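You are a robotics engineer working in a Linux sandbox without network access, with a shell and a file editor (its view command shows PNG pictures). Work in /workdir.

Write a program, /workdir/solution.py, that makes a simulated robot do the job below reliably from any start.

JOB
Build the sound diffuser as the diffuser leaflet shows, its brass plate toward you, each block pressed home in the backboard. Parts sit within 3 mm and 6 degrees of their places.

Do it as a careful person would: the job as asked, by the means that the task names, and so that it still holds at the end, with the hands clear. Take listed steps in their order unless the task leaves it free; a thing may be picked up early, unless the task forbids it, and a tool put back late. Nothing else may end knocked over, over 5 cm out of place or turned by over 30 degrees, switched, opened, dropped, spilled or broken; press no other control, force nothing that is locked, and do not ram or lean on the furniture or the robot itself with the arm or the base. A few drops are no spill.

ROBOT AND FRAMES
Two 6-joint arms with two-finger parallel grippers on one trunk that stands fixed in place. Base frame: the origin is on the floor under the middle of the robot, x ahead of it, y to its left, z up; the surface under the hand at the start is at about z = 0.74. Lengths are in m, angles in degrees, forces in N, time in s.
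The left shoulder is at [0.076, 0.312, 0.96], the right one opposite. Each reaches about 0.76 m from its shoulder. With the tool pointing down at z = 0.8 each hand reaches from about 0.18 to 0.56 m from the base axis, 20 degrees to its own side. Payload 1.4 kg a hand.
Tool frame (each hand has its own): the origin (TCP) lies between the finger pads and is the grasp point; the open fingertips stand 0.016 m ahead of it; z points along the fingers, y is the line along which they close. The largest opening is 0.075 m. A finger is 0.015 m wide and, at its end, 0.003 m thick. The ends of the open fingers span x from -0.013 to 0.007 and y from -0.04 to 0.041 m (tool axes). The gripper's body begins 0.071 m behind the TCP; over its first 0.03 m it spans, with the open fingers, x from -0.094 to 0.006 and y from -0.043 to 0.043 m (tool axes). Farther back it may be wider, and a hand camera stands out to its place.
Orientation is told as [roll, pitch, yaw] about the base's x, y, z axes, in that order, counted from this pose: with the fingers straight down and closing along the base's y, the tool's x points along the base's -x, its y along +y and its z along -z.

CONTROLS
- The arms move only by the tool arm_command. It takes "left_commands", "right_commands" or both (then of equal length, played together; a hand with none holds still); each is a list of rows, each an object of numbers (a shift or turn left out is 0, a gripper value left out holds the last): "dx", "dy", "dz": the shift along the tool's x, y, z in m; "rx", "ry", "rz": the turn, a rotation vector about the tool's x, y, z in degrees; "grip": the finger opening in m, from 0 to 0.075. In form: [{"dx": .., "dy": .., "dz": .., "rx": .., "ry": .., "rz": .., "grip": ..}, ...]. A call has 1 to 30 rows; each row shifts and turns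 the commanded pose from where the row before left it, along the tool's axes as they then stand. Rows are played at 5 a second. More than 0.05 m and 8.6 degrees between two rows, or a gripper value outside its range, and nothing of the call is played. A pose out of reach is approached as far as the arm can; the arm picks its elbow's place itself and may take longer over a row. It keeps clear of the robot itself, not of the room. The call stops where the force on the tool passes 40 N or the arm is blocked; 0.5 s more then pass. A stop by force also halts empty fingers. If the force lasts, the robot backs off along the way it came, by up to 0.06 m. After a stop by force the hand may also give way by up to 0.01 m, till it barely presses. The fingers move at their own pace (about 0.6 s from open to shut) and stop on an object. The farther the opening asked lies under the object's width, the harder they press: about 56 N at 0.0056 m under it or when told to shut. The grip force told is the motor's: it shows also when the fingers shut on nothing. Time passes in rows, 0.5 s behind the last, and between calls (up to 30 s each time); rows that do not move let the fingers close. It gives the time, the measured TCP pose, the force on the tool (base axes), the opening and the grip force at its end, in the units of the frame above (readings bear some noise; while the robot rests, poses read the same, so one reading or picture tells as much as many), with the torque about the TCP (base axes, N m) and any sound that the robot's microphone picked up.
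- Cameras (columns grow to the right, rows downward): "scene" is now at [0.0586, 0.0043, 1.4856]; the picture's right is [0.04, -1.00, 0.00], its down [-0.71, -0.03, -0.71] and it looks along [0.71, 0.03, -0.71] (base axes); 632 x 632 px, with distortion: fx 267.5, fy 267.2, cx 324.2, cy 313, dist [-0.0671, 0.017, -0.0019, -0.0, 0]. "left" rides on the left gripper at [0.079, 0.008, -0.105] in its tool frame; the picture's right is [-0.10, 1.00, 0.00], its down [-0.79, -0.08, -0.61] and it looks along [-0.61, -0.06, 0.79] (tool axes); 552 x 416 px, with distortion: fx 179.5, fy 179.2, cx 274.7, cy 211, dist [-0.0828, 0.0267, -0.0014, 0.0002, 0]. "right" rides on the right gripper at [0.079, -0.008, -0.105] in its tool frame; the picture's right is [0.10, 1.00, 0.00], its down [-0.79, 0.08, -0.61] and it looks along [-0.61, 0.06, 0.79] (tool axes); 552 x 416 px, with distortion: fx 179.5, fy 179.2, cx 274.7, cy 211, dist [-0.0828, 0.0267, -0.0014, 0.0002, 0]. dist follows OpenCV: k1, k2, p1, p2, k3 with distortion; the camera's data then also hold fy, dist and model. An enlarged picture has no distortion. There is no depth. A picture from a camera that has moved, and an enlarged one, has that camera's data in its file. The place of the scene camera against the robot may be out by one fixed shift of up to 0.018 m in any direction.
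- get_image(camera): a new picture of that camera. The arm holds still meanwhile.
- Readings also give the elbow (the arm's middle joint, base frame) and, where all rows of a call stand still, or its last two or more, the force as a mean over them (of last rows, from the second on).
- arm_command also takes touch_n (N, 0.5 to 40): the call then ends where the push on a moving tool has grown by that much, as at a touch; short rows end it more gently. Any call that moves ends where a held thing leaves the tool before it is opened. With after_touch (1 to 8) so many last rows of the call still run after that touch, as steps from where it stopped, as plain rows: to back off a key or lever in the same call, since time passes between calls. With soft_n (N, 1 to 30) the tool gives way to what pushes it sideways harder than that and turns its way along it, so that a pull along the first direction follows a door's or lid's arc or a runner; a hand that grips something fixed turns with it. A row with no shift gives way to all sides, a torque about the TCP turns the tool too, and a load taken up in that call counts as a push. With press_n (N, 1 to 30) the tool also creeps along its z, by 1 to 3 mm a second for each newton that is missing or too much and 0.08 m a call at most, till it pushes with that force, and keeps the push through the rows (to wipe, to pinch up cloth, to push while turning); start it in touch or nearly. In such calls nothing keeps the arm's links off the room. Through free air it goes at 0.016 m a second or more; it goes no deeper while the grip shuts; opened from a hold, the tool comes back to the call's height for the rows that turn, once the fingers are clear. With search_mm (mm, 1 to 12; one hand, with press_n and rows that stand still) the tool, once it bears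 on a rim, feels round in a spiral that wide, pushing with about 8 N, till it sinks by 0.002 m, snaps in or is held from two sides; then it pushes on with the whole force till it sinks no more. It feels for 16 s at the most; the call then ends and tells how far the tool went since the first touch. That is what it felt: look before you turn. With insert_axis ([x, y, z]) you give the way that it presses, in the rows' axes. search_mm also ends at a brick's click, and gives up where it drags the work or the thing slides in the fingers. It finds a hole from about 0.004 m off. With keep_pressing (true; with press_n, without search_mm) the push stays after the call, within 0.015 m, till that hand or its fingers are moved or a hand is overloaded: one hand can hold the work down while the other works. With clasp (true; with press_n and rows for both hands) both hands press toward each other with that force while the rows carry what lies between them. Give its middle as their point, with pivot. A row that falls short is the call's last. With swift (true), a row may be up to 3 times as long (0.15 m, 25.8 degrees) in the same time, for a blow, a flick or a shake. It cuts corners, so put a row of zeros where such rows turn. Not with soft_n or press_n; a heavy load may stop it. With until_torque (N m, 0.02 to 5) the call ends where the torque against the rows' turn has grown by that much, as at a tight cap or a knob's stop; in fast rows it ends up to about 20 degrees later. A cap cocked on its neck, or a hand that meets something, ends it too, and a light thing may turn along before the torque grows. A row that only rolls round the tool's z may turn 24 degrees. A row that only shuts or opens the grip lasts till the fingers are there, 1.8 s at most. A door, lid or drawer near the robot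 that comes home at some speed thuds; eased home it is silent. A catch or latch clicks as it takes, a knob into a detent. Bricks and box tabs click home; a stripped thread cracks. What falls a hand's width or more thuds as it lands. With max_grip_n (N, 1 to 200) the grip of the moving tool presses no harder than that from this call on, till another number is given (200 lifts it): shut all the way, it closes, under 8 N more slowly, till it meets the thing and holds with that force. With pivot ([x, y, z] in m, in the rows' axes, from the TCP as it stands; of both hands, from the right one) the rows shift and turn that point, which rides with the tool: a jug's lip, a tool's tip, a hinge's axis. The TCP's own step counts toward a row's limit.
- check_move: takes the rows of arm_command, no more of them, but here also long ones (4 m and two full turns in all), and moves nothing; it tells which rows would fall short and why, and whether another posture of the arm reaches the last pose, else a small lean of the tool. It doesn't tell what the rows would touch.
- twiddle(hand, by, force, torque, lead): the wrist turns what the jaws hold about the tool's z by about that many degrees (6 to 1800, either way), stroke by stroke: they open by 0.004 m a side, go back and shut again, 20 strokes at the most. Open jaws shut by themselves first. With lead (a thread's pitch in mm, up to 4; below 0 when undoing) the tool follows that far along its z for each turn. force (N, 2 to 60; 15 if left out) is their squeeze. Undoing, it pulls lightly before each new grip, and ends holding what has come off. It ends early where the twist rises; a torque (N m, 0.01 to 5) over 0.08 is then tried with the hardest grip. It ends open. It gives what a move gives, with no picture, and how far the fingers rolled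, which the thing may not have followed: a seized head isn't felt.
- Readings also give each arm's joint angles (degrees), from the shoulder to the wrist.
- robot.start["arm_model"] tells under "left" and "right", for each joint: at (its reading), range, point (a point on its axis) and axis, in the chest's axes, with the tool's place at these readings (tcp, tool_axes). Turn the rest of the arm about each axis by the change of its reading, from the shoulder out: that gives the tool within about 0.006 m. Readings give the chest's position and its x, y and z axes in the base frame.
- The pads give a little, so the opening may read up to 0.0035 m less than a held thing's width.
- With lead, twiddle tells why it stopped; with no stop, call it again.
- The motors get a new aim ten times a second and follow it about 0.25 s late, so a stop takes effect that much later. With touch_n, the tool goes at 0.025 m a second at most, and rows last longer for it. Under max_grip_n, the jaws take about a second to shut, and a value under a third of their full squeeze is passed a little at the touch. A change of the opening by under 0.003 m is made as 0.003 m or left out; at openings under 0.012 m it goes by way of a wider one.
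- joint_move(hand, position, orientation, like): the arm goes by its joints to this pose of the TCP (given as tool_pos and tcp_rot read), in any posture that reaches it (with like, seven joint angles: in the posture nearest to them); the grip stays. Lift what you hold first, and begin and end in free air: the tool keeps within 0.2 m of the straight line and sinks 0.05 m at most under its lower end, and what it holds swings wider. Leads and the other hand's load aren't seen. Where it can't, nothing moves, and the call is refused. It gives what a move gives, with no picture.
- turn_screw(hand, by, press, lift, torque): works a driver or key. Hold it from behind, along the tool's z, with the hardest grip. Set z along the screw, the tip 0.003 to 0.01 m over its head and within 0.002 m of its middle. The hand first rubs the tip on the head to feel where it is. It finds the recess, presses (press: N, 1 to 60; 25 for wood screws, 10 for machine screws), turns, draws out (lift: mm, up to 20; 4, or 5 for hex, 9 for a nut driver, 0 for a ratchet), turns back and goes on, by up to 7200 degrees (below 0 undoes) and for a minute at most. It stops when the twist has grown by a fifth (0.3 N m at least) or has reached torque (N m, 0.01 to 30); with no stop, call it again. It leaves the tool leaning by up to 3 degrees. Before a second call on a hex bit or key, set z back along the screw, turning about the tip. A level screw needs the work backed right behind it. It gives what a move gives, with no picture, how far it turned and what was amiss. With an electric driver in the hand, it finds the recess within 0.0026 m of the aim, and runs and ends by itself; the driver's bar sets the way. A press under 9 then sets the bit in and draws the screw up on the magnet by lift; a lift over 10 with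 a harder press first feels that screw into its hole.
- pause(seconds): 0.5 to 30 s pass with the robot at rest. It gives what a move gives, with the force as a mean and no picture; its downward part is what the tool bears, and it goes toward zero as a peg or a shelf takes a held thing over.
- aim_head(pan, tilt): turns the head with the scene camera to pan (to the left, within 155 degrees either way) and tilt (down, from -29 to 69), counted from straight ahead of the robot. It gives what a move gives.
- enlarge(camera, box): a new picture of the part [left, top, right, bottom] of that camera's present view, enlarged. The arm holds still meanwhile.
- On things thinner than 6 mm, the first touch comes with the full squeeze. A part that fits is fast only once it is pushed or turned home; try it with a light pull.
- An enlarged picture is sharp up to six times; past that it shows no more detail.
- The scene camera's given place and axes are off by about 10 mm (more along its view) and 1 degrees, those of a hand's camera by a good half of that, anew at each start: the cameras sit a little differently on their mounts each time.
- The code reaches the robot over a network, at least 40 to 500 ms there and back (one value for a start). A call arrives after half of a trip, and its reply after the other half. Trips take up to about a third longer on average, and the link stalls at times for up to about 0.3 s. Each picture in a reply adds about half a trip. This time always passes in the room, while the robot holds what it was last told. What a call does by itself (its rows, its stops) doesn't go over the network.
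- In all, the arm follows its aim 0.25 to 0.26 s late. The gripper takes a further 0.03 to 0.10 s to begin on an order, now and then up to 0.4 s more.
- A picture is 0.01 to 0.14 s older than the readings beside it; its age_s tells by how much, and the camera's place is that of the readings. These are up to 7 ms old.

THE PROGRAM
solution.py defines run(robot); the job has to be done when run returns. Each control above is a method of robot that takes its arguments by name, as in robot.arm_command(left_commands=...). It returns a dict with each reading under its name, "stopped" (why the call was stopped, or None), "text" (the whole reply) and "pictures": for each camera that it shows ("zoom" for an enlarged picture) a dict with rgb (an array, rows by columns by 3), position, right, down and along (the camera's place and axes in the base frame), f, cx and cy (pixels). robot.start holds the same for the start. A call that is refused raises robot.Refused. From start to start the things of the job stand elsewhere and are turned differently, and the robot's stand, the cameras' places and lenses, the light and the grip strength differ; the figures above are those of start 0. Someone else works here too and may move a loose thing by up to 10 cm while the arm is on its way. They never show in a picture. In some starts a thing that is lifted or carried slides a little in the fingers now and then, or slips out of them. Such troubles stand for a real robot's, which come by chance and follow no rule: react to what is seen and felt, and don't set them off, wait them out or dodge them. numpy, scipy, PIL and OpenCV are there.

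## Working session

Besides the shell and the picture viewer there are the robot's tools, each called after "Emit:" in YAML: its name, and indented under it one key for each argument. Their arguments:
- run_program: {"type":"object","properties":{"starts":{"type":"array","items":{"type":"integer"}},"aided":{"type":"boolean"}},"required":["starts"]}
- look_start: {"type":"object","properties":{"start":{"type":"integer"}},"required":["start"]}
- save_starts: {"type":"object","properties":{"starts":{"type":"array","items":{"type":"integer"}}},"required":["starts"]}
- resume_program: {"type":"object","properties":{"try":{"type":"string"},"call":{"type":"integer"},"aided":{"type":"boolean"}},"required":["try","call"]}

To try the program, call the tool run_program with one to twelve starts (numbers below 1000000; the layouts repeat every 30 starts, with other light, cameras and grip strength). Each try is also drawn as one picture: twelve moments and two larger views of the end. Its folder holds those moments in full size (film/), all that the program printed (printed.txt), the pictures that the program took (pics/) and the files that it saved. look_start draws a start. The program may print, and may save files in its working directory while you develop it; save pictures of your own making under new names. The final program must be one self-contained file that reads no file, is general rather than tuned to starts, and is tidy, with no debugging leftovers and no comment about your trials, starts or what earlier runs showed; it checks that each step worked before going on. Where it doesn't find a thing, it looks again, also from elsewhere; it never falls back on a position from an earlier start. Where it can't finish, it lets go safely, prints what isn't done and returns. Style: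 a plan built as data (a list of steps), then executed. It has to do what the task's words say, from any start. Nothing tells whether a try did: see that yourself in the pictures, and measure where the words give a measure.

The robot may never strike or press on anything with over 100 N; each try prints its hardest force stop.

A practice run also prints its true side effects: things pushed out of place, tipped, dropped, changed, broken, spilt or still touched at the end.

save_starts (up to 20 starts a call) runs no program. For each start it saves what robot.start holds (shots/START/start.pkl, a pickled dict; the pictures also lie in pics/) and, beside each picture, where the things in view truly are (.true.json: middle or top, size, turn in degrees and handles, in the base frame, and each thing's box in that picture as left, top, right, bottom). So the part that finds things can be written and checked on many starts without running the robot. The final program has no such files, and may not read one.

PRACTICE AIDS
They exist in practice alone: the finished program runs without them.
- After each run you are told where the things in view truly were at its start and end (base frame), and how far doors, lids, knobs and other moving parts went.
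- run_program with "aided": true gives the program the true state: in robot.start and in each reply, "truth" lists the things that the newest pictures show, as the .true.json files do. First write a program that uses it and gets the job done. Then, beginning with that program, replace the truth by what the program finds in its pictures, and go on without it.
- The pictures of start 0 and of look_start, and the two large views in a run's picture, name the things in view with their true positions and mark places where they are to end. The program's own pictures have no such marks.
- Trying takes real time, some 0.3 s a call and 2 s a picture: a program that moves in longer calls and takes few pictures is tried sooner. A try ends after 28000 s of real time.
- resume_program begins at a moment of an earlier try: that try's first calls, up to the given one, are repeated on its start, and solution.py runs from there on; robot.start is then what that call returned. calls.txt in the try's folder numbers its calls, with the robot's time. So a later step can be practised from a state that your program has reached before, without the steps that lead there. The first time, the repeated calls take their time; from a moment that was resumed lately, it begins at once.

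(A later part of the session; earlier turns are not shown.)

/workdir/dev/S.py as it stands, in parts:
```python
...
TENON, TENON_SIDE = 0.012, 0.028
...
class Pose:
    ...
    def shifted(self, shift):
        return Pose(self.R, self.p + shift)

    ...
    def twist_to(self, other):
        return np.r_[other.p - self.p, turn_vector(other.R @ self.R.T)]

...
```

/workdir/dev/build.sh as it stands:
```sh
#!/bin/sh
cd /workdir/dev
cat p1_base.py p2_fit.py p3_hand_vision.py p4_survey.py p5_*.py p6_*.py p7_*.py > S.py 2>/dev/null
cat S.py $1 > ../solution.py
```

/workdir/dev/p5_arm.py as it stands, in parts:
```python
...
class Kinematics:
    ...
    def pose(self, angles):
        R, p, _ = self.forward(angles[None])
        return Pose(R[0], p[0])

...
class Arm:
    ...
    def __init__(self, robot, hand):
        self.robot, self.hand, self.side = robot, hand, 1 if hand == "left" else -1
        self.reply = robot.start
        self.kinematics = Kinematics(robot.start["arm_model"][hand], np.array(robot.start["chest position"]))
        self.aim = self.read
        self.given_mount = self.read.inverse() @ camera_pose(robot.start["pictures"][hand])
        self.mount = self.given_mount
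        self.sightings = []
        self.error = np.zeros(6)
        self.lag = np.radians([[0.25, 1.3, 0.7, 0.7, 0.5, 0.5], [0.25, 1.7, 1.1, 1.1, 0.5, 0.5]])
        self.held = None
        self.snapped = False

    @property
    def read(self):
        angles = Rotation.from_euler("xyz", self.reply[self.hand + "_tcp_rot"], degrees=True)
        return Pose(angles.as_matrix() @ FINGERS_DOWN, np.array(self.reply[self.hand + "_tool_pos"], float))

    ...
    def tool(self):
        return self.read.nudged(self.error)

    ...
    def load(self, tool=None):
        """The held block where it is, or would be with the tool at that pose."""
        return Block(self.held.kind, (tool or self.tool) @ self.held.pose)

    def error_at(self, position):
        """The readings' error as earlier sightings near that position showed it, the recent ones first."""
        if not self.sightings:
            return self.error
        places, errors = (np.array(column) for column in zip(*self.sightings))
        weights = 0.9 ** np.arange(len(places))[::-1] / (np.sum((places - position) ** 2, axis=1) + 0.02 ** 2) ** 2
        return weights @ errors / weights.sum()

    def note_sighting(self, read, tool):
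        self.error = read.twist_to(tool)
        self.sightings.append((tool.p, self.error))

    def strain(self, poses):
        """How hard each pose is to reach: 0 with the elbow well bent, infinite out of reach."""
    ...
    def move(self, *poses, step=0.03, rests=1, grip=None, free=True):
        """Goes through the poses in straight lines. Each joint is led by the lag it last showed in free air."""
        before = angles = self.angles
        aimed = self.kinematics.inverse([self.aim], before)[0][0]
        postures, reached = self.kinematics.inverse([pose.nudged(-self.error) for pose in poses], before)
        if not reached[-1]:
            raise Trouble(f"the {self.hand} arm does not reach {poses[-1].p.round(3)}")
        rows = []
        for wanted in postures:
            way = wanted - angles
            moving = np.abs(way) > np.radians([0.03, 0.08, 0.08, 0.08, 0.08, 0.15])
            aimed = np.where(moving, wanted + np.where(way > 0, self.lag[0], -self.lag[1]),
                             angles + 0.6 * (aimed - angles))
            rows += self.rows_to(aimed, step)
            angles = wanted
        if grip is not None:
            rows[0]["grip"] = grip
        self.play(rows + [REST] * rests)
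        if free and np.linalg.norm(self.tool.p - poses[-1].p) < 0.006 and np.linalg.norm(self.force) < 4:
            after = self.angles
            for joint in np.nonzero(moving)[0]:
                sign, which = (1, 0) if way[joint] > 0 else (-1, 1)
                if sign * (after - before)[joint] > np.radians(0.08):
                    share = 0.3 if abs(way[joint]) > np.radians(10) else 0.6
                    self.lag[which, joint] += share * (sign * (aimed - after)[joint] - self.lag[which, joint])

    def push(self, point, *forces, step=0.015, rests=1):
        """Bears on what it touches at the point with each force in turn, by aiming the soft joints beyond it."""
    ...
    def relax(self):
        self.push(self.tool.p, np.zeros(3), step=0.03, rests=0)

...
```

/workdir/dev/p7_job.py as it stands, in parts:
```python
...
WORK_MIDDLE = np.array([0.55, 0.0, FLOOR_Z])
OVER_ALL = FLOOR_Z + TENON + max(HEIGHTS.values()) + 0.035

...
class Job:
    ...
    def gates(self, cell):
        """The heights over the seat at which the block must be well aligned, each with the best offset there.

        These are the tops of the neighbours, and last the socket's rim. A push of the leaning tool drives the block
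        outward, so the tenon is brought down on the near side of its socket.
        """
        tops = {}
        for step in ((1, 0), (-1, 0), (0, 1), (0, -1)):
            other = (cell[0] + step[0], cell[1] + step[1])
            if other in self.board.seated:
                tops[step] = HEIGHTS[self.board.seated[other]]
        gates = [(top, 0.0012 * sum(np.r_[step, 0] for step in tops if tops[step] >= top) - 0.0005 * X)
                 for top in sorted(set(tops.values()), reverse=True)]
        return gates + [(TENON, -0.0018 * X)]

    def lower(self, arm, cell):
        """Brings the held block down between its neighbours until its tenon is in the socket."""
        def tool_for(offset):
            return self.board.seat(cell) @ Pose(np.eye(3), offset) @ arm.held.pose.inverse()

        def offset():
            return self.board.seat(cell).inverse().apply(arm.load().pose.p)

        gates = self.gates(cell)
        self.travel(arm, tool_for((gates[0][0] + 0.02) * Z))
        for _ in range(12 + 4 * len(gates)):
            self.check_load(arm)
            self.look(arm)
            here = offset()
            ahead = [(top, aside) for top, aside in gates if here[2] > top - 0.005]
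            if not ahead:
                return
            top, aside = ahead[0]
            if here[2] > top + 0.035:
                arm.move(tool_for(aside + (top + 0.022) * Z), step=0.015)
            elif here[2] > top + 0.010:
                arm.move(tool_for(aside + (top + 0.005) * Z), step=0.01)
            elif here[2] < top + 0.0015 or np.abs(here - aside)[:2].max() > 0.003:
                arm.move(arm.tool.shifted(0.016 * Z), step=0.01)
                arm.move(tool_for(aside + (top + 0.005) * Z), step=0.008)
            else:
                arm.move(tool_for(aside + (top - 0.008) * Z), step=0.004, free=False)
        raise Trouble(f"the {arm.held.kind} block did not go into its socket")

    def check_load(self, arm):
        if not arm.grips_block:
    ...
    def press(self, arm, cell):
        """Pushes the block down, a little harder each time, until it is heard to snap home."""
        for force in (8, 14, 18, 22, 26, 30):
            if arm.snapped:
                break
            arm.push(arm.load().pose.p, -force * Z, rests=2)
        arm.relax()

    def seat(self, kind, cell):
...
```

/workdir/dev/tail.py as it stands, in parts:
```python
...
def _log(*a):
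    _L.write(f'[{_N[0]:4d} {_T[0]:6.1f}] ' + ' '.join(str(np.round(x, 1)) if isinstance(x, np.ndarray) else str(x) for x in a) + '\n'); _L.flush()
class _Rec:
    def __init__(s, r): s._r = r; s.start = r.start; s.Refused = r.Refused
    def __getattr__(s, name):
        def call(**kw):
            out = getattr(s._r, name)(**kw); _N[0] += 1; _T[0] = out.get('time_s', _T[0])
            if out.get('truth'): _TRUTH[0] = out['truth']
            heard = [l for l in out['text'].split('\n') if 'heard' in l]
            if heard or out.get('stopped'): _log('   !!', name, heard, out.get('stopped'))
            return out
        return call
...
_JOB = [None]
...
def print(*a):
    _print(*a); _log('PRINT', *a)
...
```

Emit:
run_program:
  starts: [0,1,4,7,6,8]
  aided: true

```text
start 0: the program ran to its end; ended at 110 s after 76 calls; force stops 0; side effects: none; picture: runs/015_start0/film.png
truly, at the start (base frame, m): short block middle [0.45, 0.22, 0.768], turned -93.0 degrees; tall block middle [0.61, -0.29, 0.793], turned -93.0 degrees; medium block middle [0.53, -0.215, 0.781], turned -91.0 degrees; tall block middle [0.51, 0.295, 0.793], turned -90.0 degrees; short block middle [0.45, -0.215, 0.768], turned -89.0 degrees; medium block middle [0.45, 0.145, 0.781], turned -83.0 degrees; extra tall block middle [0.53, 0.22, 0.806], turned -86.0 degrees; short block middle [0.53, 0.145, 0.768], turned -88.0 degrees; extra tall block middle [0.51, -0.365, 0.806], turned -83.0 degrees; tall block middle [0.45, -0.29, 0.793], turned -94.0 degrees; short block middle [0.61, 0.145, 0.768], turned -95.0 degrees; extra tall block middle [0.61, 0.22, 0.806], turned -88.0 degrees; medium block middle [0.61, -0.215, 0.781], turned -96.0 degrees; tall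 block middle [0.53, -0.29, 0.793], turned -97.0 degrees; reel deck zero button middle [0.258, 0.625, 0.894], slid to -0.0 (shut 0.0, open 0.002); reel deck stop button middle [0.216, 0.625, 0.894], slid to -0.0 (shut 0.0, open 0.002)
truly, at the end (base frame, m): short block middle [0.45, 0.22, 0.768], turned -93.0 degrees; tall block middle [0.61, -0.29, 0.793], turned -93.0 degrees; medium block middle [0.53, -0.215, 0.781], turned -91.0 degrees; tall block middle [0.51, 0.295, 0.793], turned -90.0 degrees; short block middle [0.471, -0.119, 0.779], turned -91.0 degrees; medium block middle [0.45, 0.145, 0.781], turned -83.0 degrees; extra tall block middle [0.53, 0.22, 0.806], turned -86.0 degrees; short block middle [0.53, 0.145, 0.768], turned -88.0 degrees; extra tall block middle [0.51, -0.365, 0.806], turned -83.0 degrees; tall block middle [0.45, -0.29, 0.793], turned -94.0 degrees; short block middle [0.61, 0.145, 0.768], turned -95.0 degrees; extra tall block middle [0.61, 0.22, 0.806], turned -88.0 degrees; medium block middle [0.61, -0.215, 0.781], turned -96.0 degrees; tall block middle [0.53, -0.29, 0.793], turned -97.0 degrees; reel deck zero button middle [0.258, 0.625, 0.894], slid to -0.0 (shut 0.0, open 0.002); reel deck stop button middle [0.216, 0.625, 0.894], slid to -0.0 (shut 0.0, open 0.002)
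truly, parts that move: reel deck zero button slides from 0 (shut) to 2 (open) mm: -0 at the start, -0 to -0 on the way, -0 at the end; reel deck stop button slides from 0 (shut) to 2 (open) mm: -0 at the start, -0 to -0 on the way, -0 at the end
short (2, 4) aim [-1.2  1.6] landed [-0.1  0.2 11.2] stirred [-1.9 -0.6  3.4] [ 0.5176 -0.0338  0.772 ]
short (2, 4) aim [-2.7 -0.3] landed [-1.7  0.1  5.3] stirred None [ 0.5176 -0.0338  0.772 ]
short (2, 4) aim [-3.2  2.3] landed [-1.2  1.  12. ] stirred [-1.3 -0.2  3. ] [ 0.5176 -0.0338  0.772 ]
short (2, 4) aim [ 1.2 -0.1] landed [ 3.2  6.1 14. ] stirred [ 3.4  5.6 14.1] [ 0.5176 -0.0338  0.772 ]
short (2, 4) aim [-2.7 -1.5] landed [-1.3  0.   5.2] stirred None [ 0.5176 -0.0338  0.772 ]
short (2, 4) aim [ 0.8 -1.3] landed [ 0.9 -1.  12.8] stirred [-1.5 -0.5  2.7] [ 0.5176 -0.0338  0.772 ]
short (2, 4) aim [-0.6 -1.1] landed [-0.3 -0.8 11.1] stirred [-1.4 -0.3  2.9] [ 0.5176 -0.0338  0.772 ]
The diffuser is built.

start 1: the program ran to its end; ended at 129 s after 75 calls; force stops 0; side effects: none; picture: runs/015_start1/film.png
truly, at the start (base frame, m): short block middle [0.45, 0.22, 0.768], turned -93.0 degrees; tall block middle [0.61, -0.29, 0.793], turned -93.0 degrees; medium block middle [0.53, -0.215, 0.781], turned -91.0 degrees; tall block middle [0.51, 0.295, 0.793], turned -90.0 degrees; short block middle [0.45, -0.215, 0.768], turned -89.0 degrees; medium block middle [0.45, 0.145, 0.781], turned -83.0 degrees; extra tall block middle [0.53, 0.22, 0.806], turned -86.0 degrees; short block middle [0.53, 0.145, 0.768], turned -88.0 degrees; extra tall block middle [0.51, -0.365, 0.806], turned -83.0 degrees; tall block middle [0.45, -0.29, 0.793], turned -94.0 degrees; short block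 middle [0.61, 0.145, 0.768], turned -95.0 degrees; extra tall block middle [0.61, 0.22, 0.806], turned -88.0 degrees; medium block middle [0.61, -0.215, 0.781], turned -96.0 degrees; tall block middle [0.53, -0.29, 0.793], turned -97.0 degrees; diffuser backboard middle [0.52, -0.035, 0.761], turned -90.0 degrees; diffuser tray middle [0.56, -0.035, 0.751], turned -90.0 degrees
truly, at the end (base frame, m): short block middle [0.45, 0.22, 0.768], turned -93.0 degrees; tall block middle [0.61, -0.29, 0.793], turned -93.0 degrees; medium block middle [0.53, -0.215, 0.781], turned -91.0 degrees; tall block middle [0.51, 0.295, 0.793], turned -90.0 degrees; short block middle [0.45, -0.215, 0.768], turned -89.0 degrees; medium block middle [0.45, 0.145, 0.781], turned -83.0 degrees; extra tall block middle [0.53, 0.22, 0.806], turned -86.0 degrees; short block middle [0.53, 0.145, 0.768], turned -88.0 degrees; extra tall block middle [0.51, -0.365, 0.806], turned -83.0 degrees; tall block middle [0.45, -0.29, 0.793], turned -94.0 degrees; short block middle [0.61, 0.145, 0.768], turned -95.0 degrees; extra tall block middle [0.61, 0.22, 0.806], turned -88.0 degrees; medium block middle [0.562, -0.077, 0.791], turned -90.0 degrees; tall block middle [0.53, -0.29, 0.793], turned -96.0 degrees; reel deck stop button middle [0.216, 0.625, 0.894], slid to -0.0 (shut 0.0, open 0.002)
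truly, parts that move: reel deck zero button slides from 0 (shut) to 2 (open) mm: -0 at the start, -0 to -0 on the way, -0 at the end; reel deck stop button slides from 0 (shut) to 2 (open) mm: -0 at the start, -0 to -0 on the way, -0 at the end
medium (0, 3) aim [-2.6 -0.9] landed [-6.3  1.4 12.8] stirred [-6.1  1.7 13.1] [ 0.495  -0.0415  0.772 ]
medium (0, 3) aim [-1.2 -1.2] landed [-3.9 -0.7 12.9] stirred [-3.5 -0.5 13. ] [ 0.495  -0.0415  0.772 ]
medium (0, 3) aim [-2.6 -1.6] landed [ 1.2 -1.  11.3] stirred [ 0.  -0.4  2.6] [ 0.495  -0.0415  0.772 ]
medium (0, 3) aim [-2.5 -1.5] landed [-1.9 -4.1 13.2] stirred [ 1.6 -3.4 13.4] [ 0.495  -0.0415  0.772 ]
medium (0, 3) aim [-3.1  0.4] landed [-1.3  1.4 11.5] stirred [0.2 0.  2.7] [ 0.495  -0.0415  0.772 ]
medium (0, 3) aim [-0.2 -2.3] landed [-0.1 -0.   6.2] stirred None [ 0.495  -0.0415  0.772 ]
medium (0, 3) aim [-2.3  0.6] landed [-0.2 -0.   5.3] stirred None [ 0.495  -0.0415  0.772 ]
The diffuser is built.

start 4: the program ran to its end; ended at 125 s after 74 calls; force stops 0; side effects: none; picture: runs/015_start4/film.png
truly, at the start (base frame, m): short block middle [0.45, 0.22, 0.768], turned -93.0 degrees; tall block middle [0.61, -0.29, 0.793], turned -93.0 degrees; medium block middle [0.53, -0.215, 0.781], turned -91.0 degrees; tall block middle [0.51, 0.295, 0.793], turned -90.0 degrees; short block middle [0.45, -0.215, 0.768], turned -89.0 degrees; medium block middle [0.45, 0.145, 0.781], turned -83.0 degrees; extra tall block middle [0.53, 0.22, 0.806], turned -86.0 degrees; short block middle [0.53, 0.145, 0.768], turned -88.0 degrees; extra tall block middle [0.51, -0.365, 0.806], turned -83.0 degrees; tall block middle [0.45, -0.29, 0.793], turned -94.0 degrees; short block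 middle [0.61, 0.145, 0.768], turned -95.0 degrees; extra tall block middle [0.61, 0.22, 0.806], turned -88.0 degrees; medium block middle [0.61, -0.215, 0.781], turned -96.0 degrees; tall block middle [0.53, -0.29, 0.793], turned -97.0 degrees; reel deck zero button middle [0.258, 0.625, 0.894], slid to -0.0 (shut 0.0, open 0.002); reel deck stop button middle [0.216, 0.625, 0.894], slid to -0.0 (shut 0.0, open 0.002)
truly, at the end (base frame, m): short block middle [0.476, 0.049, 0.779], turned -90.0 degrees; tall block middle [0.61, -0.29, 0.793], turned -93.0 degrees; medium block middle [0.53, -0.215, 0.781], turned -91.0 degrees; tall block middle [0.51, 0.295, 0.793], turned -90.0 degrees; short block middle [0.45, -0.215, 0.768], turned -89.0 degrees; medium block middle [0.45, 0.145, 0.781], turned -83.0 degrees; extra tall block middle [0.53, 0.22, 0.806], turned -86.0 degrees; short block middle [0.53, 0.145, 0.768], turned -88.0 degrees; extra tall block middle [0.51, -0.365, 0.806], turned -83.0 degrees; tall block middle [0.45, -0.29, 0.793], turned -94.0 degrees; short block middle [0.61, 0.145, 0.768], turned -95.0 degrees; extra tall block middle [0.61, 0.22, 0.806], turned -88.0 degrees; medium block middle [0.61, -0.215, 0.781], turned -96.0 degrees; tall block middle [0.53, -0.29, 0.793], turned -97.0 degrees; reel deck zero button middle [0.258, 0.625, 0.894], slid to -0.0 (shut 0.0, open 0.002); reel deck stop button middle [0.216, 0.625, 0.894], slid to -0.0 (shut 0.0, open 0.002)
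truly, parts that move: reel deck zero button slides from 0 (shut) to 2 (open) mm: -0 at the start, -0 to -0 on the way, -0 at the end; reel deck stop button slides from 0 (shut) to 2 (open) mm: -0 at the start, -0 to -0 on the way, -0 at the end
short (2, 0) aim [-2.   2.2] landed [-1.   4.8 12.5] stirred [-1.5  5.2 12.9] [ 0.521  -0.0335  0.772 ]
short (2, 0) aim [1.3 1.5] landed [-1.   0.6  1.9] stirred None [ 0.521  -0.0335  0.772 ]
short (2, 0) aim [-2.8 -2.3] landed [-5.   2.1 13.3] stirred [-5.4  2.1 13.2] [ 0.521  -0.0335  0.772 ]
short (2, 0) aim [-0.1  1.6] landed [ 0.3 -0.8 11.2] stirred [-1.4  0.4  1.8] [ 0.521  -0.0335  0.772 ]
short (2, 0) aim [-3.1 -1.3] landed [-1.7  0.4  3. ] stirred None [ 0.521  -0.0335  0.772 ]
short (2, 0) aim [-2.  -0.6] landed [-1.4 -0.   4. ] stirred None [ 0.521  -0.0335  0.772 ]
short (2, 0) aim [-1.4 -1.8] landed [-1.7 -0.4 10.9] stirred [-1.4  0.1  1.8] [ 0.521  -0.0335  0.772 ]
The diffuser is built.

start 7: the program ran to its end; ended at 136 s after 75 calls; force stops 0; side effects: none; picture: runs/015_start7/film.png
truly, at the start (base frame, m): short block middle [0.45, 0.22, 0.768], turned -93.0 degrees; tall block middle [0.61, -0.29, 0.793], turned -93.0 degrees; medium block middle [0.53, -0.215, 0.781], turned -91.0 degrees; tall block middle [0.51, 0.295, 0.793], turned -90.0 degrees; short block middle [0.45, -0.215, 0.768], turned -89.0 degrees; medium block middle [0.45, 0.145, 0.781], turned -83.0 degrees; extra tall block middle [0.53, 0.22, 0.806], turned -86.0 degrees; short block middle [0.53, 0.145, 0.768], turned -88.0 degrees; extra tall block middle [0.51, -0.365, 0.806], turned -83.0 degrees; tall block middle [0.45, -0.29, 0.793], turned -94.0 degrees; short block middle [0.61,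 0.145, 0.768], turned -95.0 degrees; extra tall block middle [0.61, 0.22, 0.806], turned -88.0 degrees; medium block middle [0.61, -0.215, 0.781], turned -96.0 degrees; tall block middle [0.53, -0.29, 0.793], turned -97.0 degrees; reel deck zero button middle [0.258, 0.625, 0.894], slid to -0.0 (shut 0.0, open 0.002); reel deck stop button middle [0.216, 0.625, 0.894], slid to -0.0 (shut 0.0, open 0.002)
truly, at the end (base frame, m): short block middle [0.45, 0.22, 0.768], turned -93.0 degrees; tall block middle [0.61, -0.29, 0.793], turned -93.0 degrees; medium block middle [0.53, -0.215, 0.781], turned -91.0 degrees; tall block middle [0.559, 0.055, 0.804], turned -91.0 degrees; short block middle [0.45, -0.215, 0.768], turned -89.0 degrees; medium block middle [0.45, 0.145, 0.781], turned -83.0 degrees; extra tall block middle [0.53, 0.22, 0.806], turned -86.0 degrees; short block middle [0.53, 0.145, 0.768], turned -88.0 degrees; extra tall block middle [0.51, -0.365, 0.806], turned -83.0 degrees; tall block middle [0.45, -0.29, 0.793], turned -94.0 degrees; short block middle [0.61, 0.145, 0.768], turned -95.0 degrees; extra tall block middle [0.61, 0.22, 0.806], turned -88.0 degrees; medium block middle [0.61, -0.215, 0.781], turned -96.0 degrees; tall block middle [0.53, -0.29, 0.793], turned -97.0 degrees; reel deck zero button middle [0.258, 0.625, 0.894], slid to -0.0 (shut 0.0, open 0.002); reel deck stop button middle [0.216, 0.625, 0.894], slid to -0.0 (shut 0.0, open 0.002)
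truly, parts that move: reel deck zero button slides from 0 (shut) to 2 (open) mm: -0 at the start, -0 to -0 on the way, -0 at the end; reel deck stop button slides from 0 (shut) to 2 (open) mm: -0 at the start, -0 to -0 on the way, -0 at the end
tall (0, 0) aim [-3.1 -2.3] landed [-2.3 -5.8 11.8] stirred [-2.1 -5.7 11.7] [ 0.5429 -0.0485  0.772 ]
tall (0, 0) aim [-1.1 -2.2] landed [-4.2 -1.3 12. ] stirred [-3.8 -1.4 11.6] [ 0.5429 -0.0485  0.772 ]
tall (0, 0) aim [-2.2 -1. ] landed [-5.   2.5 11.9] stirred [-5.   2.2 11.7] [ 0.5429 -0.0485  0.772 ]
tall (0, 0) aim [-3.3  0.7] landed [-7.7  1.2 11.7] stirred [-7.6  1.  11.8] [ 0.5429 -0.0485  0.772 ]
tall (0, 0) aim [-1.6 -1.7] landed [-4.1 -2.4 11.8] stirred [-4.3 -2.  11.5] [ 0.5429 -0.0485  0.772 ]
tall (0, 0) aim [1.1 0.1] landed [ 1.1 -0.8 10.2] stirred [-0.2  0.2 -0.1] [ 0.5429 -0.0485  0.772 ]
tall (0, 0) aim [ 1.3 -2.4] landed [-2.1  0.8  3.2] stirred None [ 0.5429 -0.0485  0.772 ]
The diffuser is built.

start 6: the program ran to its end; ended at 120 s after 75 calls; force stops 0; side effects: none; picture: runs/015_start6/film.png
truly, at the start (base frame, m): short block middle [0.45, 0.22, 0.768], turned -93.0 degrees; tall block middle [0.61, -0.29, 0.793], turned -93.0 degrees; medium block middle [0.53, -0.215, 0.781], turned -91.0 degrees; tall block middle [0.51, 0.295, 0.793], turned -90.0 degrees; short block middle [0.45, -0.215, 0.768], turned -89.0 degrees; medium block middle [0.45, 0.145, 0.781], turned -83.0 degrees; extra tall block middle [0.53, 0.22, 0.806], turned -86.0 degrees; short block middle [0.53, 0.145, 0.768], turned -88.0 degrees; extra tall block middle [0.51, -0.365, 0.806], turned -83.0 degrees; tall block middle [0.45, -0.29, 0.793], turned -94.0 degrees; short block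 middle [0.61, 0.145, 0.768], turned -95.0 degrees; extra tall block middle [0.61, 0.22, 0.806], turned -88.0 degrees; medium block middle [0.61, -0.215, 0.781], turned -96.0 degrees; tall block middle [0.53, -0.29, 0.793], turned -97.0 degrees; reel deck zero button middle [0.258, 0.625, 0.894], slid to -0.0 (shut 0.0, open 0.002); reel deck stop button middle [0.216, 0.625, 0.894], slid to -0.0 (shut 0.0, open 0.002)
truly, at the end (base frame, m): short block middle [0.474, 0.049, 0.779], turned -89.0 degrees; tall block middle [0.61, -0.29, 0.793], turned -93.0 degrees; medium block middle [0.53, -0.215, 0.781], turned -91.0 degrees; tall block middle [0.51, 0.295, 0.793], turned -90.0 degrees; short block middle [0.45, -0.215, 0.768], turned -89.0 degrees; medium block middle [0.45, 0.145, 0.781], turned -83.0 degrees; extra tall block middle [0.53, 0.22, 0.806], turned -86.0 degrees; short block middle [0.53, 0.145, 0.768], turned -88.0 degrees; extra tall block middle [0.51, -0.365, 0.806], turned -83.0 degrees; tall block middle [0.45, -0.29, 0.793], turned -94.0 degrees; short block middle [0.61, 0.145, 0.768], turned -95.0 degrees; extra tall block middle [0.61, 0.22, 0.806], turned -88.0 degrees; medium block middle [0.61, -0.215, 0.781], turned -96.0 degrees; tall block middle [0.53, -0.29, 0.793], turned -97.0 degrees; reel deck zero button middle [0.258, 0.625, 0.894], slid to -0.0 (shut 0.0, open 0.002); reel deck stop button middle [0.216, 0.625, 0.894], slid to -0.0 (shut 0.0, open 0.002)
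truly, parts that move: reel deck zero button slides from 0 (shut) to 2 (open) mm: -0 at the start, -0 to -0 on the way, -0 at the end; reel deck stop button slides from 0 (shut) to 2 (open) mm: -0 at the start, -0 to -0 on the way, -0 at the end
short (2, 0) aim [-0.8  1.1] landed [-1.   0.7 11.7] stirred [-1.8  0.2  2.1] [ 0.5344 -0.028   0.772 ]
short (2, 0) aim [ 1.1 -1.6] landed [-0.3 -0.6 11.5] stirred [-2.1  0.2  2.2] [ 0.5344 -0.028   0.772 ]
short (2, 0) aim [-2.7  2.1] landed [-2.   0.6  2.1] stirred None [ 0.5344 -0.028   0.772 ]
short (2, 0) aim [1.6 0. ] landed [ 0.  -0.6 11.5] stirred [-2.1  0.2  2.2] [ 0.5344 -0.028   0.772 ]
short (2, 0) aim [ 0.5 -2.1] landed [-1.   0.  10.6] stirred [-2.3  0.4  2.4] [ 0.5344 -0.028   0.772 ]
short (2, 0) aim [-3.  -0.4] landed [-2.2  0.1  4.9] stirred None [ 0.5344 -0.028   0.772 ]
short (2, 0) aim [0.1 0.9] landed [-1.1 -0.1 10.6] stirred [-2.4  0.5  2.2] [ 0.5344 -0.028   0.772 ]
The diffuser is built.

start 8: the program ran to its end; ended at 124 s after 78 calls; force stops 0; side effects: none; picture: runs/015_start8/film.png
truly, at the start (base frame, m): short block middle [0.45, 0.22, 0.768], turned -93.0 degrees; tall block middle [0.61, -0.29, 0.793], turned -93.0 degrees; medium block middle [0.53, -0.215, 0.781], turned -91.0 degrees; tall block middle [0.51, 0.295, 0.793], turned -90.0 degrees; short block middle [0.45, -0.215, 0.768], turned -89.0 degrees; medium block middle [0.45, 0.145, 0.781], turned -83.0 degrees; extra tall block middle [0.53, 0.22, 0.806], turned -86.0 degrees; short block middle [0.53, 0.145, 0.768], turned -88.0 degrees; extra tall block middle [0.51, -0.365, 0.806], turned -83.0 degrees; tall block middle [0.45, -0.29, 0.793], turned -94.0 degrees; short block middle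 [0.61, 0.145, 0.768], turned -95.0 degrees; extra tall block middle [0.61, 0.22, 0.806], turned -88.0 degrees; medium block middle [0.61, -0.215, 0.781], turned -96.0 degrees; tall block middle [0.53, -0.29, 0.793], turned -97.0 degrees; reel deck zero button middle [0.258, 0.625, 0.894], slid to -0.0 (shut 0.0, open 0.002); reel deck stop button middle [0.216, 0.625, 0.894], slid to -0.0 (shut 0.0, open 0.002)
truly, at the end (base frame, m): short block middle [0.45, 0.22, 0.768], turned -93.0 degrees; tall block middle [0.61, -0.29, 0.793], turned -93.0 degrees; medium block middle [0.53, -0.215, 0.781], turned -91.0 degrees; tall block middle [0.562, 0.049, 0.804], turned -90.0 degrees; short block middle [0.45, -0.215, 0.768], turned -89.0 degrees; medium block middle [0.45, 0.145, 0.781], turned -83.0 degrees; extra tall block middle [0.53, 0.22, 0.806], turned -86.0 degrees; short block middle [0.53, 0.145, 0.768], turned -88.0 degrees; extra tall block middle [0.51, -0.365, 0.806], turned -83.0 degrees; tall block middle [0.45, -0.29, 0.793], turned -94.0 degrees; short block middle [0.61, 0.145, 0.768], turned -95.0 degrees; extra tall block middle [0.61, 0.22, 0.806], turned -88.0 degrees; medium block middle [0.61, -0.215, 0.781], turned -96.0 degrees; tall block middle [0.53, -0.29, 0.793], turned -97.0 degrees; reel deck zero button middle [0.258, 0.625, 0.894], slid to -0.0 (shut 0.0, open 0.002); reel deck stop button middle [0.216, 0.625, 0.894], slid to -0.0 (shut 0.0, open 0.002)
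truly, parts that move: reel deck zero button slides from 0 (shut) to 2 (open) mm: -0 at the start, -0 to -0 on the way, -0 at the end; reel deck stop button slides from 0 (shut) to 2 (open) mm: -0 at the start, -0 to -0 on the way, -0 at the end
tall (0, 0) aim [-3.1  2.4] landed [-5.6  5.9 12.3] stirred [-5.8  5.9 12.4] [ 0.5257 -0.0424  0.772 ]
tall (0, 0) aim [ 1.3 -0.9] landed [-3.1 -1.7 12.1] stirred [-3.  -1.7 11.9] [ 0.5257 -0.0424  0.772 ]
tall (0, 0) aim [ 0.1 -0.5] landed [-5.7 -0.4 11.9] stirred [-5.7 -0.1 11.9] [ 0.5257 -0.0424  0.772 ]
tall (0, 0) aim [-0.8 -1.3] landed [-0.4  0.1  2. ] stirred None [ 0.5257 -0.0424  0.772 ]
tall (0, 0) aim [-2.7  1.5] landed [-3.6  1.5 12.3] stirred [-3.5  1.5 12. ] [ 0.5257 -0.0424  0.772 ]
tall (0, 0) aim [-1.9  1.6] landed [-5.1 -0.2 12.1] stirred [-5.1 -0.1 11.7] [ 0.5257 -0.0424  0.772 ]
tall (0, 0) aim [ 0.9 -1.2] landed [ 1.8 -1.6 11. ] stirred [-0.3 -0.1  1.6] [ 0.5257 -0.0424  0.772 ]
The diffuser is built.
```

```bash
cd /workdir/runs; for s in 0 1 7 8; do grep -A9 "\] press" 015_start$s/log.txt | grep -v "move\|grip\|PRINT" | sed 's/tcp-in-block//; s/held//' | cut -c15-170; done; sed -n '/\] pick/,$p' 015_start8/log.txt | grep -v load | sed -n 7,24p | sed 's/tcp-in-block.*//; s/held//; s/gap 0.0...//; s/low ..//' | cut -c15-170
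```

```text
press
  push 1 [-0. -0. -8.] F [0.8 0.3 8. ] T [-0.5  0.3 -0.4]  off [-2.2  0.4  1.8] rot [0.5 1.1 0.3]  [-0.6  0.1 23.7]
  push 1 [ -0.  -0. -14.] F [ 0.2 -0.3 15. ] T [-0.6  0.1 -0.3]  off [-4.4  0.1 -0. ] rot [0.4 1.5 0.4]  [-0.6  0.1 23.7]
   !! arm_command ['heard: snap'] None
  push 1 [ -0.  -0. -18.] F [ 0.1  0.  21. ] T [-1.4  0.7  0.1]  off [-5.9  0.  -2.1] rot [0.3 1.8 0.5]  [-0.6  0.1 23.7]
  push 1 [0. 0. 0.] F [-1.3  0.6  3.6] T [-1.6  0.2 -0.7]  off [-0.6  0.7  2.8] rot [0.5 0.7 0.3]  [-0.6  0.1 23.7]
press
  push 1 [-0. -0. -8.] F [ 0.6 -0.4  8.1] T [-0.2 -1.4  0.2]  off [-1.3 -1.5  1.2] rot [-0.1  0.1 -0. ]  [-4.3  0.1 48.2]
  push 1 [ -0.  -0. -14.] F [-0.4 -0.2 14.8] T [ 0.  -1.  -0.2]  off [-3.2 -2.9 -0.4] rot [-0.4  0.5 -0.1]  [-4.3  0.1 48.2]
   !! arm_command ['heard: snap'] None
  push 1 [ -0.  -0. -18.] F [-2.7 -1.8 20.9] T [ 1.3 -2.   0.7]  off [-4.2 -4.1 -2.2] rot [-0.5  0.8 -0.1]  [-4.3  0.1 48.2]
  push 1 [0. 0. 0.] F [-2.2 -0.4  2.3] T [ 0.7 -2.9  0.3]  off [ 0.9 -2.   1.6] rot [-0.  -0.4 -0.3]  [-4.3  0.1 48.2]
press
  push 1 [0. 0. 0.] F [ 0.   1.3 -0.1] T [-5.5 -2.8 -1.8]  off [-1.9  1.1  3.4] rot [ 1.7 -0.7  1. ]  [-4.9  0.2 74.3]
press
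  push 1 [-0. -0. -8.] F [-1.4  0.9  7.4] T [-0.5 -0.8  0.1]  off [-1.3 -0.2 -0.2] rot [0.2 0.8 0.3]  [-4.9  0.3 73.1]
  push 1 [ -0.  -0. -14.] F [ 0.3 -0.4 15.8] T [0.1 0.1 0.2]  off [-3.5 -0.4 -3.6] rot [0.3 1.4 0.2]  [-4.9  0.3 73.1]
   !! arm_command ['heard: snap'] None
  push 1 [ -0.  -0. -18.] F [-2.3  1.8 18.8] T [-3.7 -3.5 -0.7]  off [-4.8 -0.7 -6.2] rot [0.4 1.7 0.2]  [-4.9  0.3 73.1]
  push 1 [0. 0. 0.] F [-3.2  1.8  4. ] T [-1.4 -1.  -0.5]  off [-0.2 -1.1  2.3] rot [0.1 0.4 0.5]  [-4.9  0.3 73.1]
  grip 0.0 0.0394 50.7 F [ 0.  -0.4  1.6]
  move left 1 to [507.9 287.1 849.3] miss [-2.3 -0.7 -9.5] F [-0.7 -0.9 -1.4]   off [-13.7 245.2  -5.6] rot [0.  1.1 0.8] 
  move left 6 to [561.8  41.6 875.3] miss [-4.4 -2.1 -5.4] F [-4.1  1.2 -1.6]   off [-5.2 -2.2 24.6] rot [-0.   0.6 -0.4] 
  look left 0.3s sup 0.89 n 264 err [ 4.6  1.2 -7.5] [1.5 2.3 0.5]   off [-2.7  4.5 20.3] rot [ 1.   0.8 -0.7] 
  move left 1 to [558.7  44.4 862.8] miss [-0.6  1.9 -4. ] F [ 2.6 -1.4  1.3]   off [-4.4  5.2 13. ] rot [0.7 0.6 0.3] 
  move left 1 to [558.7  44.4 849.8] miss [-1.6  1.7  8.3] F [1.3 0.3 3.2]   off [-4.7  4.4 12.3] rot [0.2 0.  0.1] 
  look left 0.3s sup 0.90 n 274 err [ 4.   2.5 -7.7] [1.7 2.4 0.5]   off [-5.6  5.9 12.3] rot [0.4 0.2 0.2] 
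  push 6 [ 0.  0. -5.] F [-1.8  0.9  6.3] T [-0.6 -0.2  0.1]  off [-7.9  6.3  8.9] rot [0.4 0.6 0.1] 
  look left 0.3s sup 0.90 n 276 err [ 5.5  2.2 -4.2] [1.6 1.9 0.7]   off [-5.8  5.9 12.4] rot [0.4 0.1 0.4] 
  push 1 [0. 0. 0.] F [-0.8  1.4  3.6] T [ 0.   1.5 -0.5]  off [-3.8  6.5 15.8] rot [ 0.4 -0.3  0.5] 
PRINT tall (0, 0) aim [-3.1  2.4] landed [-5.6  5.9 12.3] stirred [-5.8  5.9 12.4] [ 0.5 -0.   0.8]
  move left 1 to [557.8  48.  871.6] miss [-3.9  2.3 -8.7] F [-0.7  0.3 -2.4]   off [-8.8  9.6 17.2] rot [1.1 0.6 0.6] 
  move left 1 to [563.2  41.2 862.6] miss [-3.1  0.  -2. ] F [-2.4  2.   0.3]   off [-2.3 -0.7 14.9] rot [0.2 0.4 0. ] 
  move left 1 to [563.2  41.2 849.6] miss [0.6 2.1 9.4] F [-0.6  0.2  9.4]   off [ 2.1  1.5 13.4] rot [ 0.3 -0.2 -0.9] 
  look left 0.3s sup 0.88 n 262 err [ 2.8 -0.6 -5.9] [1.6 2.2 0.2]   off [-3.1 -1.7 12.1] rot [ 0.   1.4 -1.3] 
  push 6 [ 0.  0. -5.] F [ 1.  -0.5  9.3] T [-0.7  1.5 -0.1]  off [-5.4 -3.9 10.6] rot [-0.1  1.7 -1.6] 
  look left 0.3s sup 0.89 n 262 err [ 4.8  1.6 -4.6] [1.7 1.8 0.6]   off [-3.  -1.7 11.9] rot [-0.1  1.5 -1.2] 
  push 1 [0. 0. 0.] F [-1.7  0.2  2.6] T [ 0.2  1.7 -0.1]  off [-1.6 -1.6 14.8] rot [-0.1  1.1 -1.1] 
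```

```bash
cd /workdir/dev; python - <<'EOF'
import pickle
P=pickle.load(open('../runs/013_start3/looks.pkl','rb'))
t=P[10]['truth']; print(type(t)); print(str(t)[:700])
s=open('p5_arm.py').read()
s=s.replace('''        self.error = read.twist_to(tool)
        self.sightings.append((tool.p, self.error))
''','''        self.error = read.twist_to(tool)
        if self.free:
            self.sightings.append((tool.p, self.error))
''')
s=s.replace('''        self.snapped = False

''','''        self.free = True
        self.snapped = False

''',1)
s=s.replace('''        before = angles = self.angles
''','''        if free and not self.free:
            self.error = self.error_at(self.tool.p)
        self.free = free
        before = angles = self.angles
''')
s=s.replace('''        angles = self.angles
        jacobian =''','''        self.free = False
        angles = self.angles
        jacobian =''')
open('p5_arm.py','w').write(s)
s=open('p7_job.py').read()
s=s.replace('''                arm.move(tool_for(aside + (top - 0.008) * Z), step=0.004, free=False)
''','''                arm.move(tool_for(aside + (top - 0.008) * Z), step=0.004, free=False)
                if top == TENON and offset()[2] > top - 0.005:
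                    arm.push(arm.load().pose.p, *STIR)
''')
s=s.replace('''        for force in (8, 14, 18, 22, 26, 30):
            if arm.snapped:
                break
            arm.push(arm.load().pose.p, -force * Z, rests=2)
        arm.relax()
''','''        for force in (10, 20, 25, 30):
            arm.push(arm.load().pose.p, -force * Z, step=0.02, rests=2)
            if arm.snapped and force >= 20:
                break
        arm.relax()
''')
s=s.replace('''(TENON, -0.0018 * X)]''','''(TENON, -0.0013 * X)]''')
s=s.replace('''OVER_ALL = ''','''STIR = np.array([[-3, 0, -5], [0, 3, -5], [3, 0, -5], [0, -3, -5], [-3, 0, -5], [0, 0, -3.0]])
OVER_ALL = ''')
s=s.replace('''                arm.move(arm.tool.shifted(0.016 * Z), step=0.01)
''','''                arm.move(arm.tool.shifted((top + 0.014 - here[2]) * Z), step=0.01)
''')
open('p7_job.py','w').write(s)
EOF
```

```text
<class 'list'>
[{'name': 'short block', 'centre': [0.45, 0.22, 0.768], 'size': [0.04, 0.04, 0.037], 'yaw': -93.0, 'tilt': 0, 'foot_top_z': [0.75, 0.787]}, {'name': 'tall block', 'centre': [0.61, -0.29, 0.793], 'size': [0.04, 0.04, 0.087], 'yaw': -93.0, 'tilt': 0, 'foot_top_z': [0.75, 0.837]}, {'name': 'medium block', 'centre': [0.53, -0.215, 0.781], 'size': [0.04, 0.04, 0.062], 'yaw': -91.0, 'tilt': 0, 'foot_top_z': [0.75, 0.812]}, {'name': 'tall block', 'centre': [0.51, 0.295, 0.793], 'size': [0.04, 0.04, 0.087], 'yaw': -90.0, 'tilt': 0, 'foot_top_z': [0.75, 0.837]}, {'name': 'short block', 'centre': [0.45, -0.215, 0.768], 'size': [0.04, 0.04, 0.037], 'yaw': -89.0, 'tilt': 0, 'foot_top_z': [0.75, 0.787]},
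```

```bash
cd /workdir/dev; python - <<'EOF'
t=open('tail.py').read()
t=t.replace("            if out.get('truth'): _TRUTH[0] = out['truth']\n","            if out.get('truth') and name == 'enlarge': _TRUTH[0] = out['truth']; _odd(out['truth'])\n")
t=t.replace("class _Rec:","""_HOME = np.array([(.45,.22),(.61,-.29),(.53,-.215),(.51,.295),(.45,-.215),(.45,.145),(.53,.22),(.53,.145),(.51,-.365),(.45,-.29),(.61,.145),(.61,.22),(.61,-.215),(.53,-.29)])
_SEEN = []; _B = [np.array([.52, -.035])]
def _odd(truth):
    j = _JOB[0]
    for t in truth:
        c = np.array(t.get('centre', [9, 9, 9]))
        if 'backboard' in t['name'] and np.linalg.norm(c[:2] - _B[0]) > .003:
            _B[0] = c[:2]; _log('ODD', t['name'], t['centre'], t['yaw'])
        if 'block' not in t['name']: continue
        if np.linalg.norm(_HOME - c[:2], axis=1).min() < .002 and t['tilt'] < 3: continue
        if any(a.held and np.linalg.norm(a.read.p - c) < .075 and t['name'].startswith(a.held.kind) for a in j.arms): continue
        if abs(c[0] - _B[0][0]) < .06 and abs(c[1] - _B[0][1]) < .1 and t['tilt'] < 3 and t['foot_top_z'][0] < .763: continue
        if any(np.linalg.norm(c - s) < .002 for s in _SEEN): continue
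        _SEEN.append(c); _log('ODD', t['name'], t['centre'], 'yaw', t['yaw'], 'tilt', t['tilt'])
class _Rec:""")
open('tail.py','w').write(t)
EOF
./build.sh tail.py
```

```text
(no output)
```

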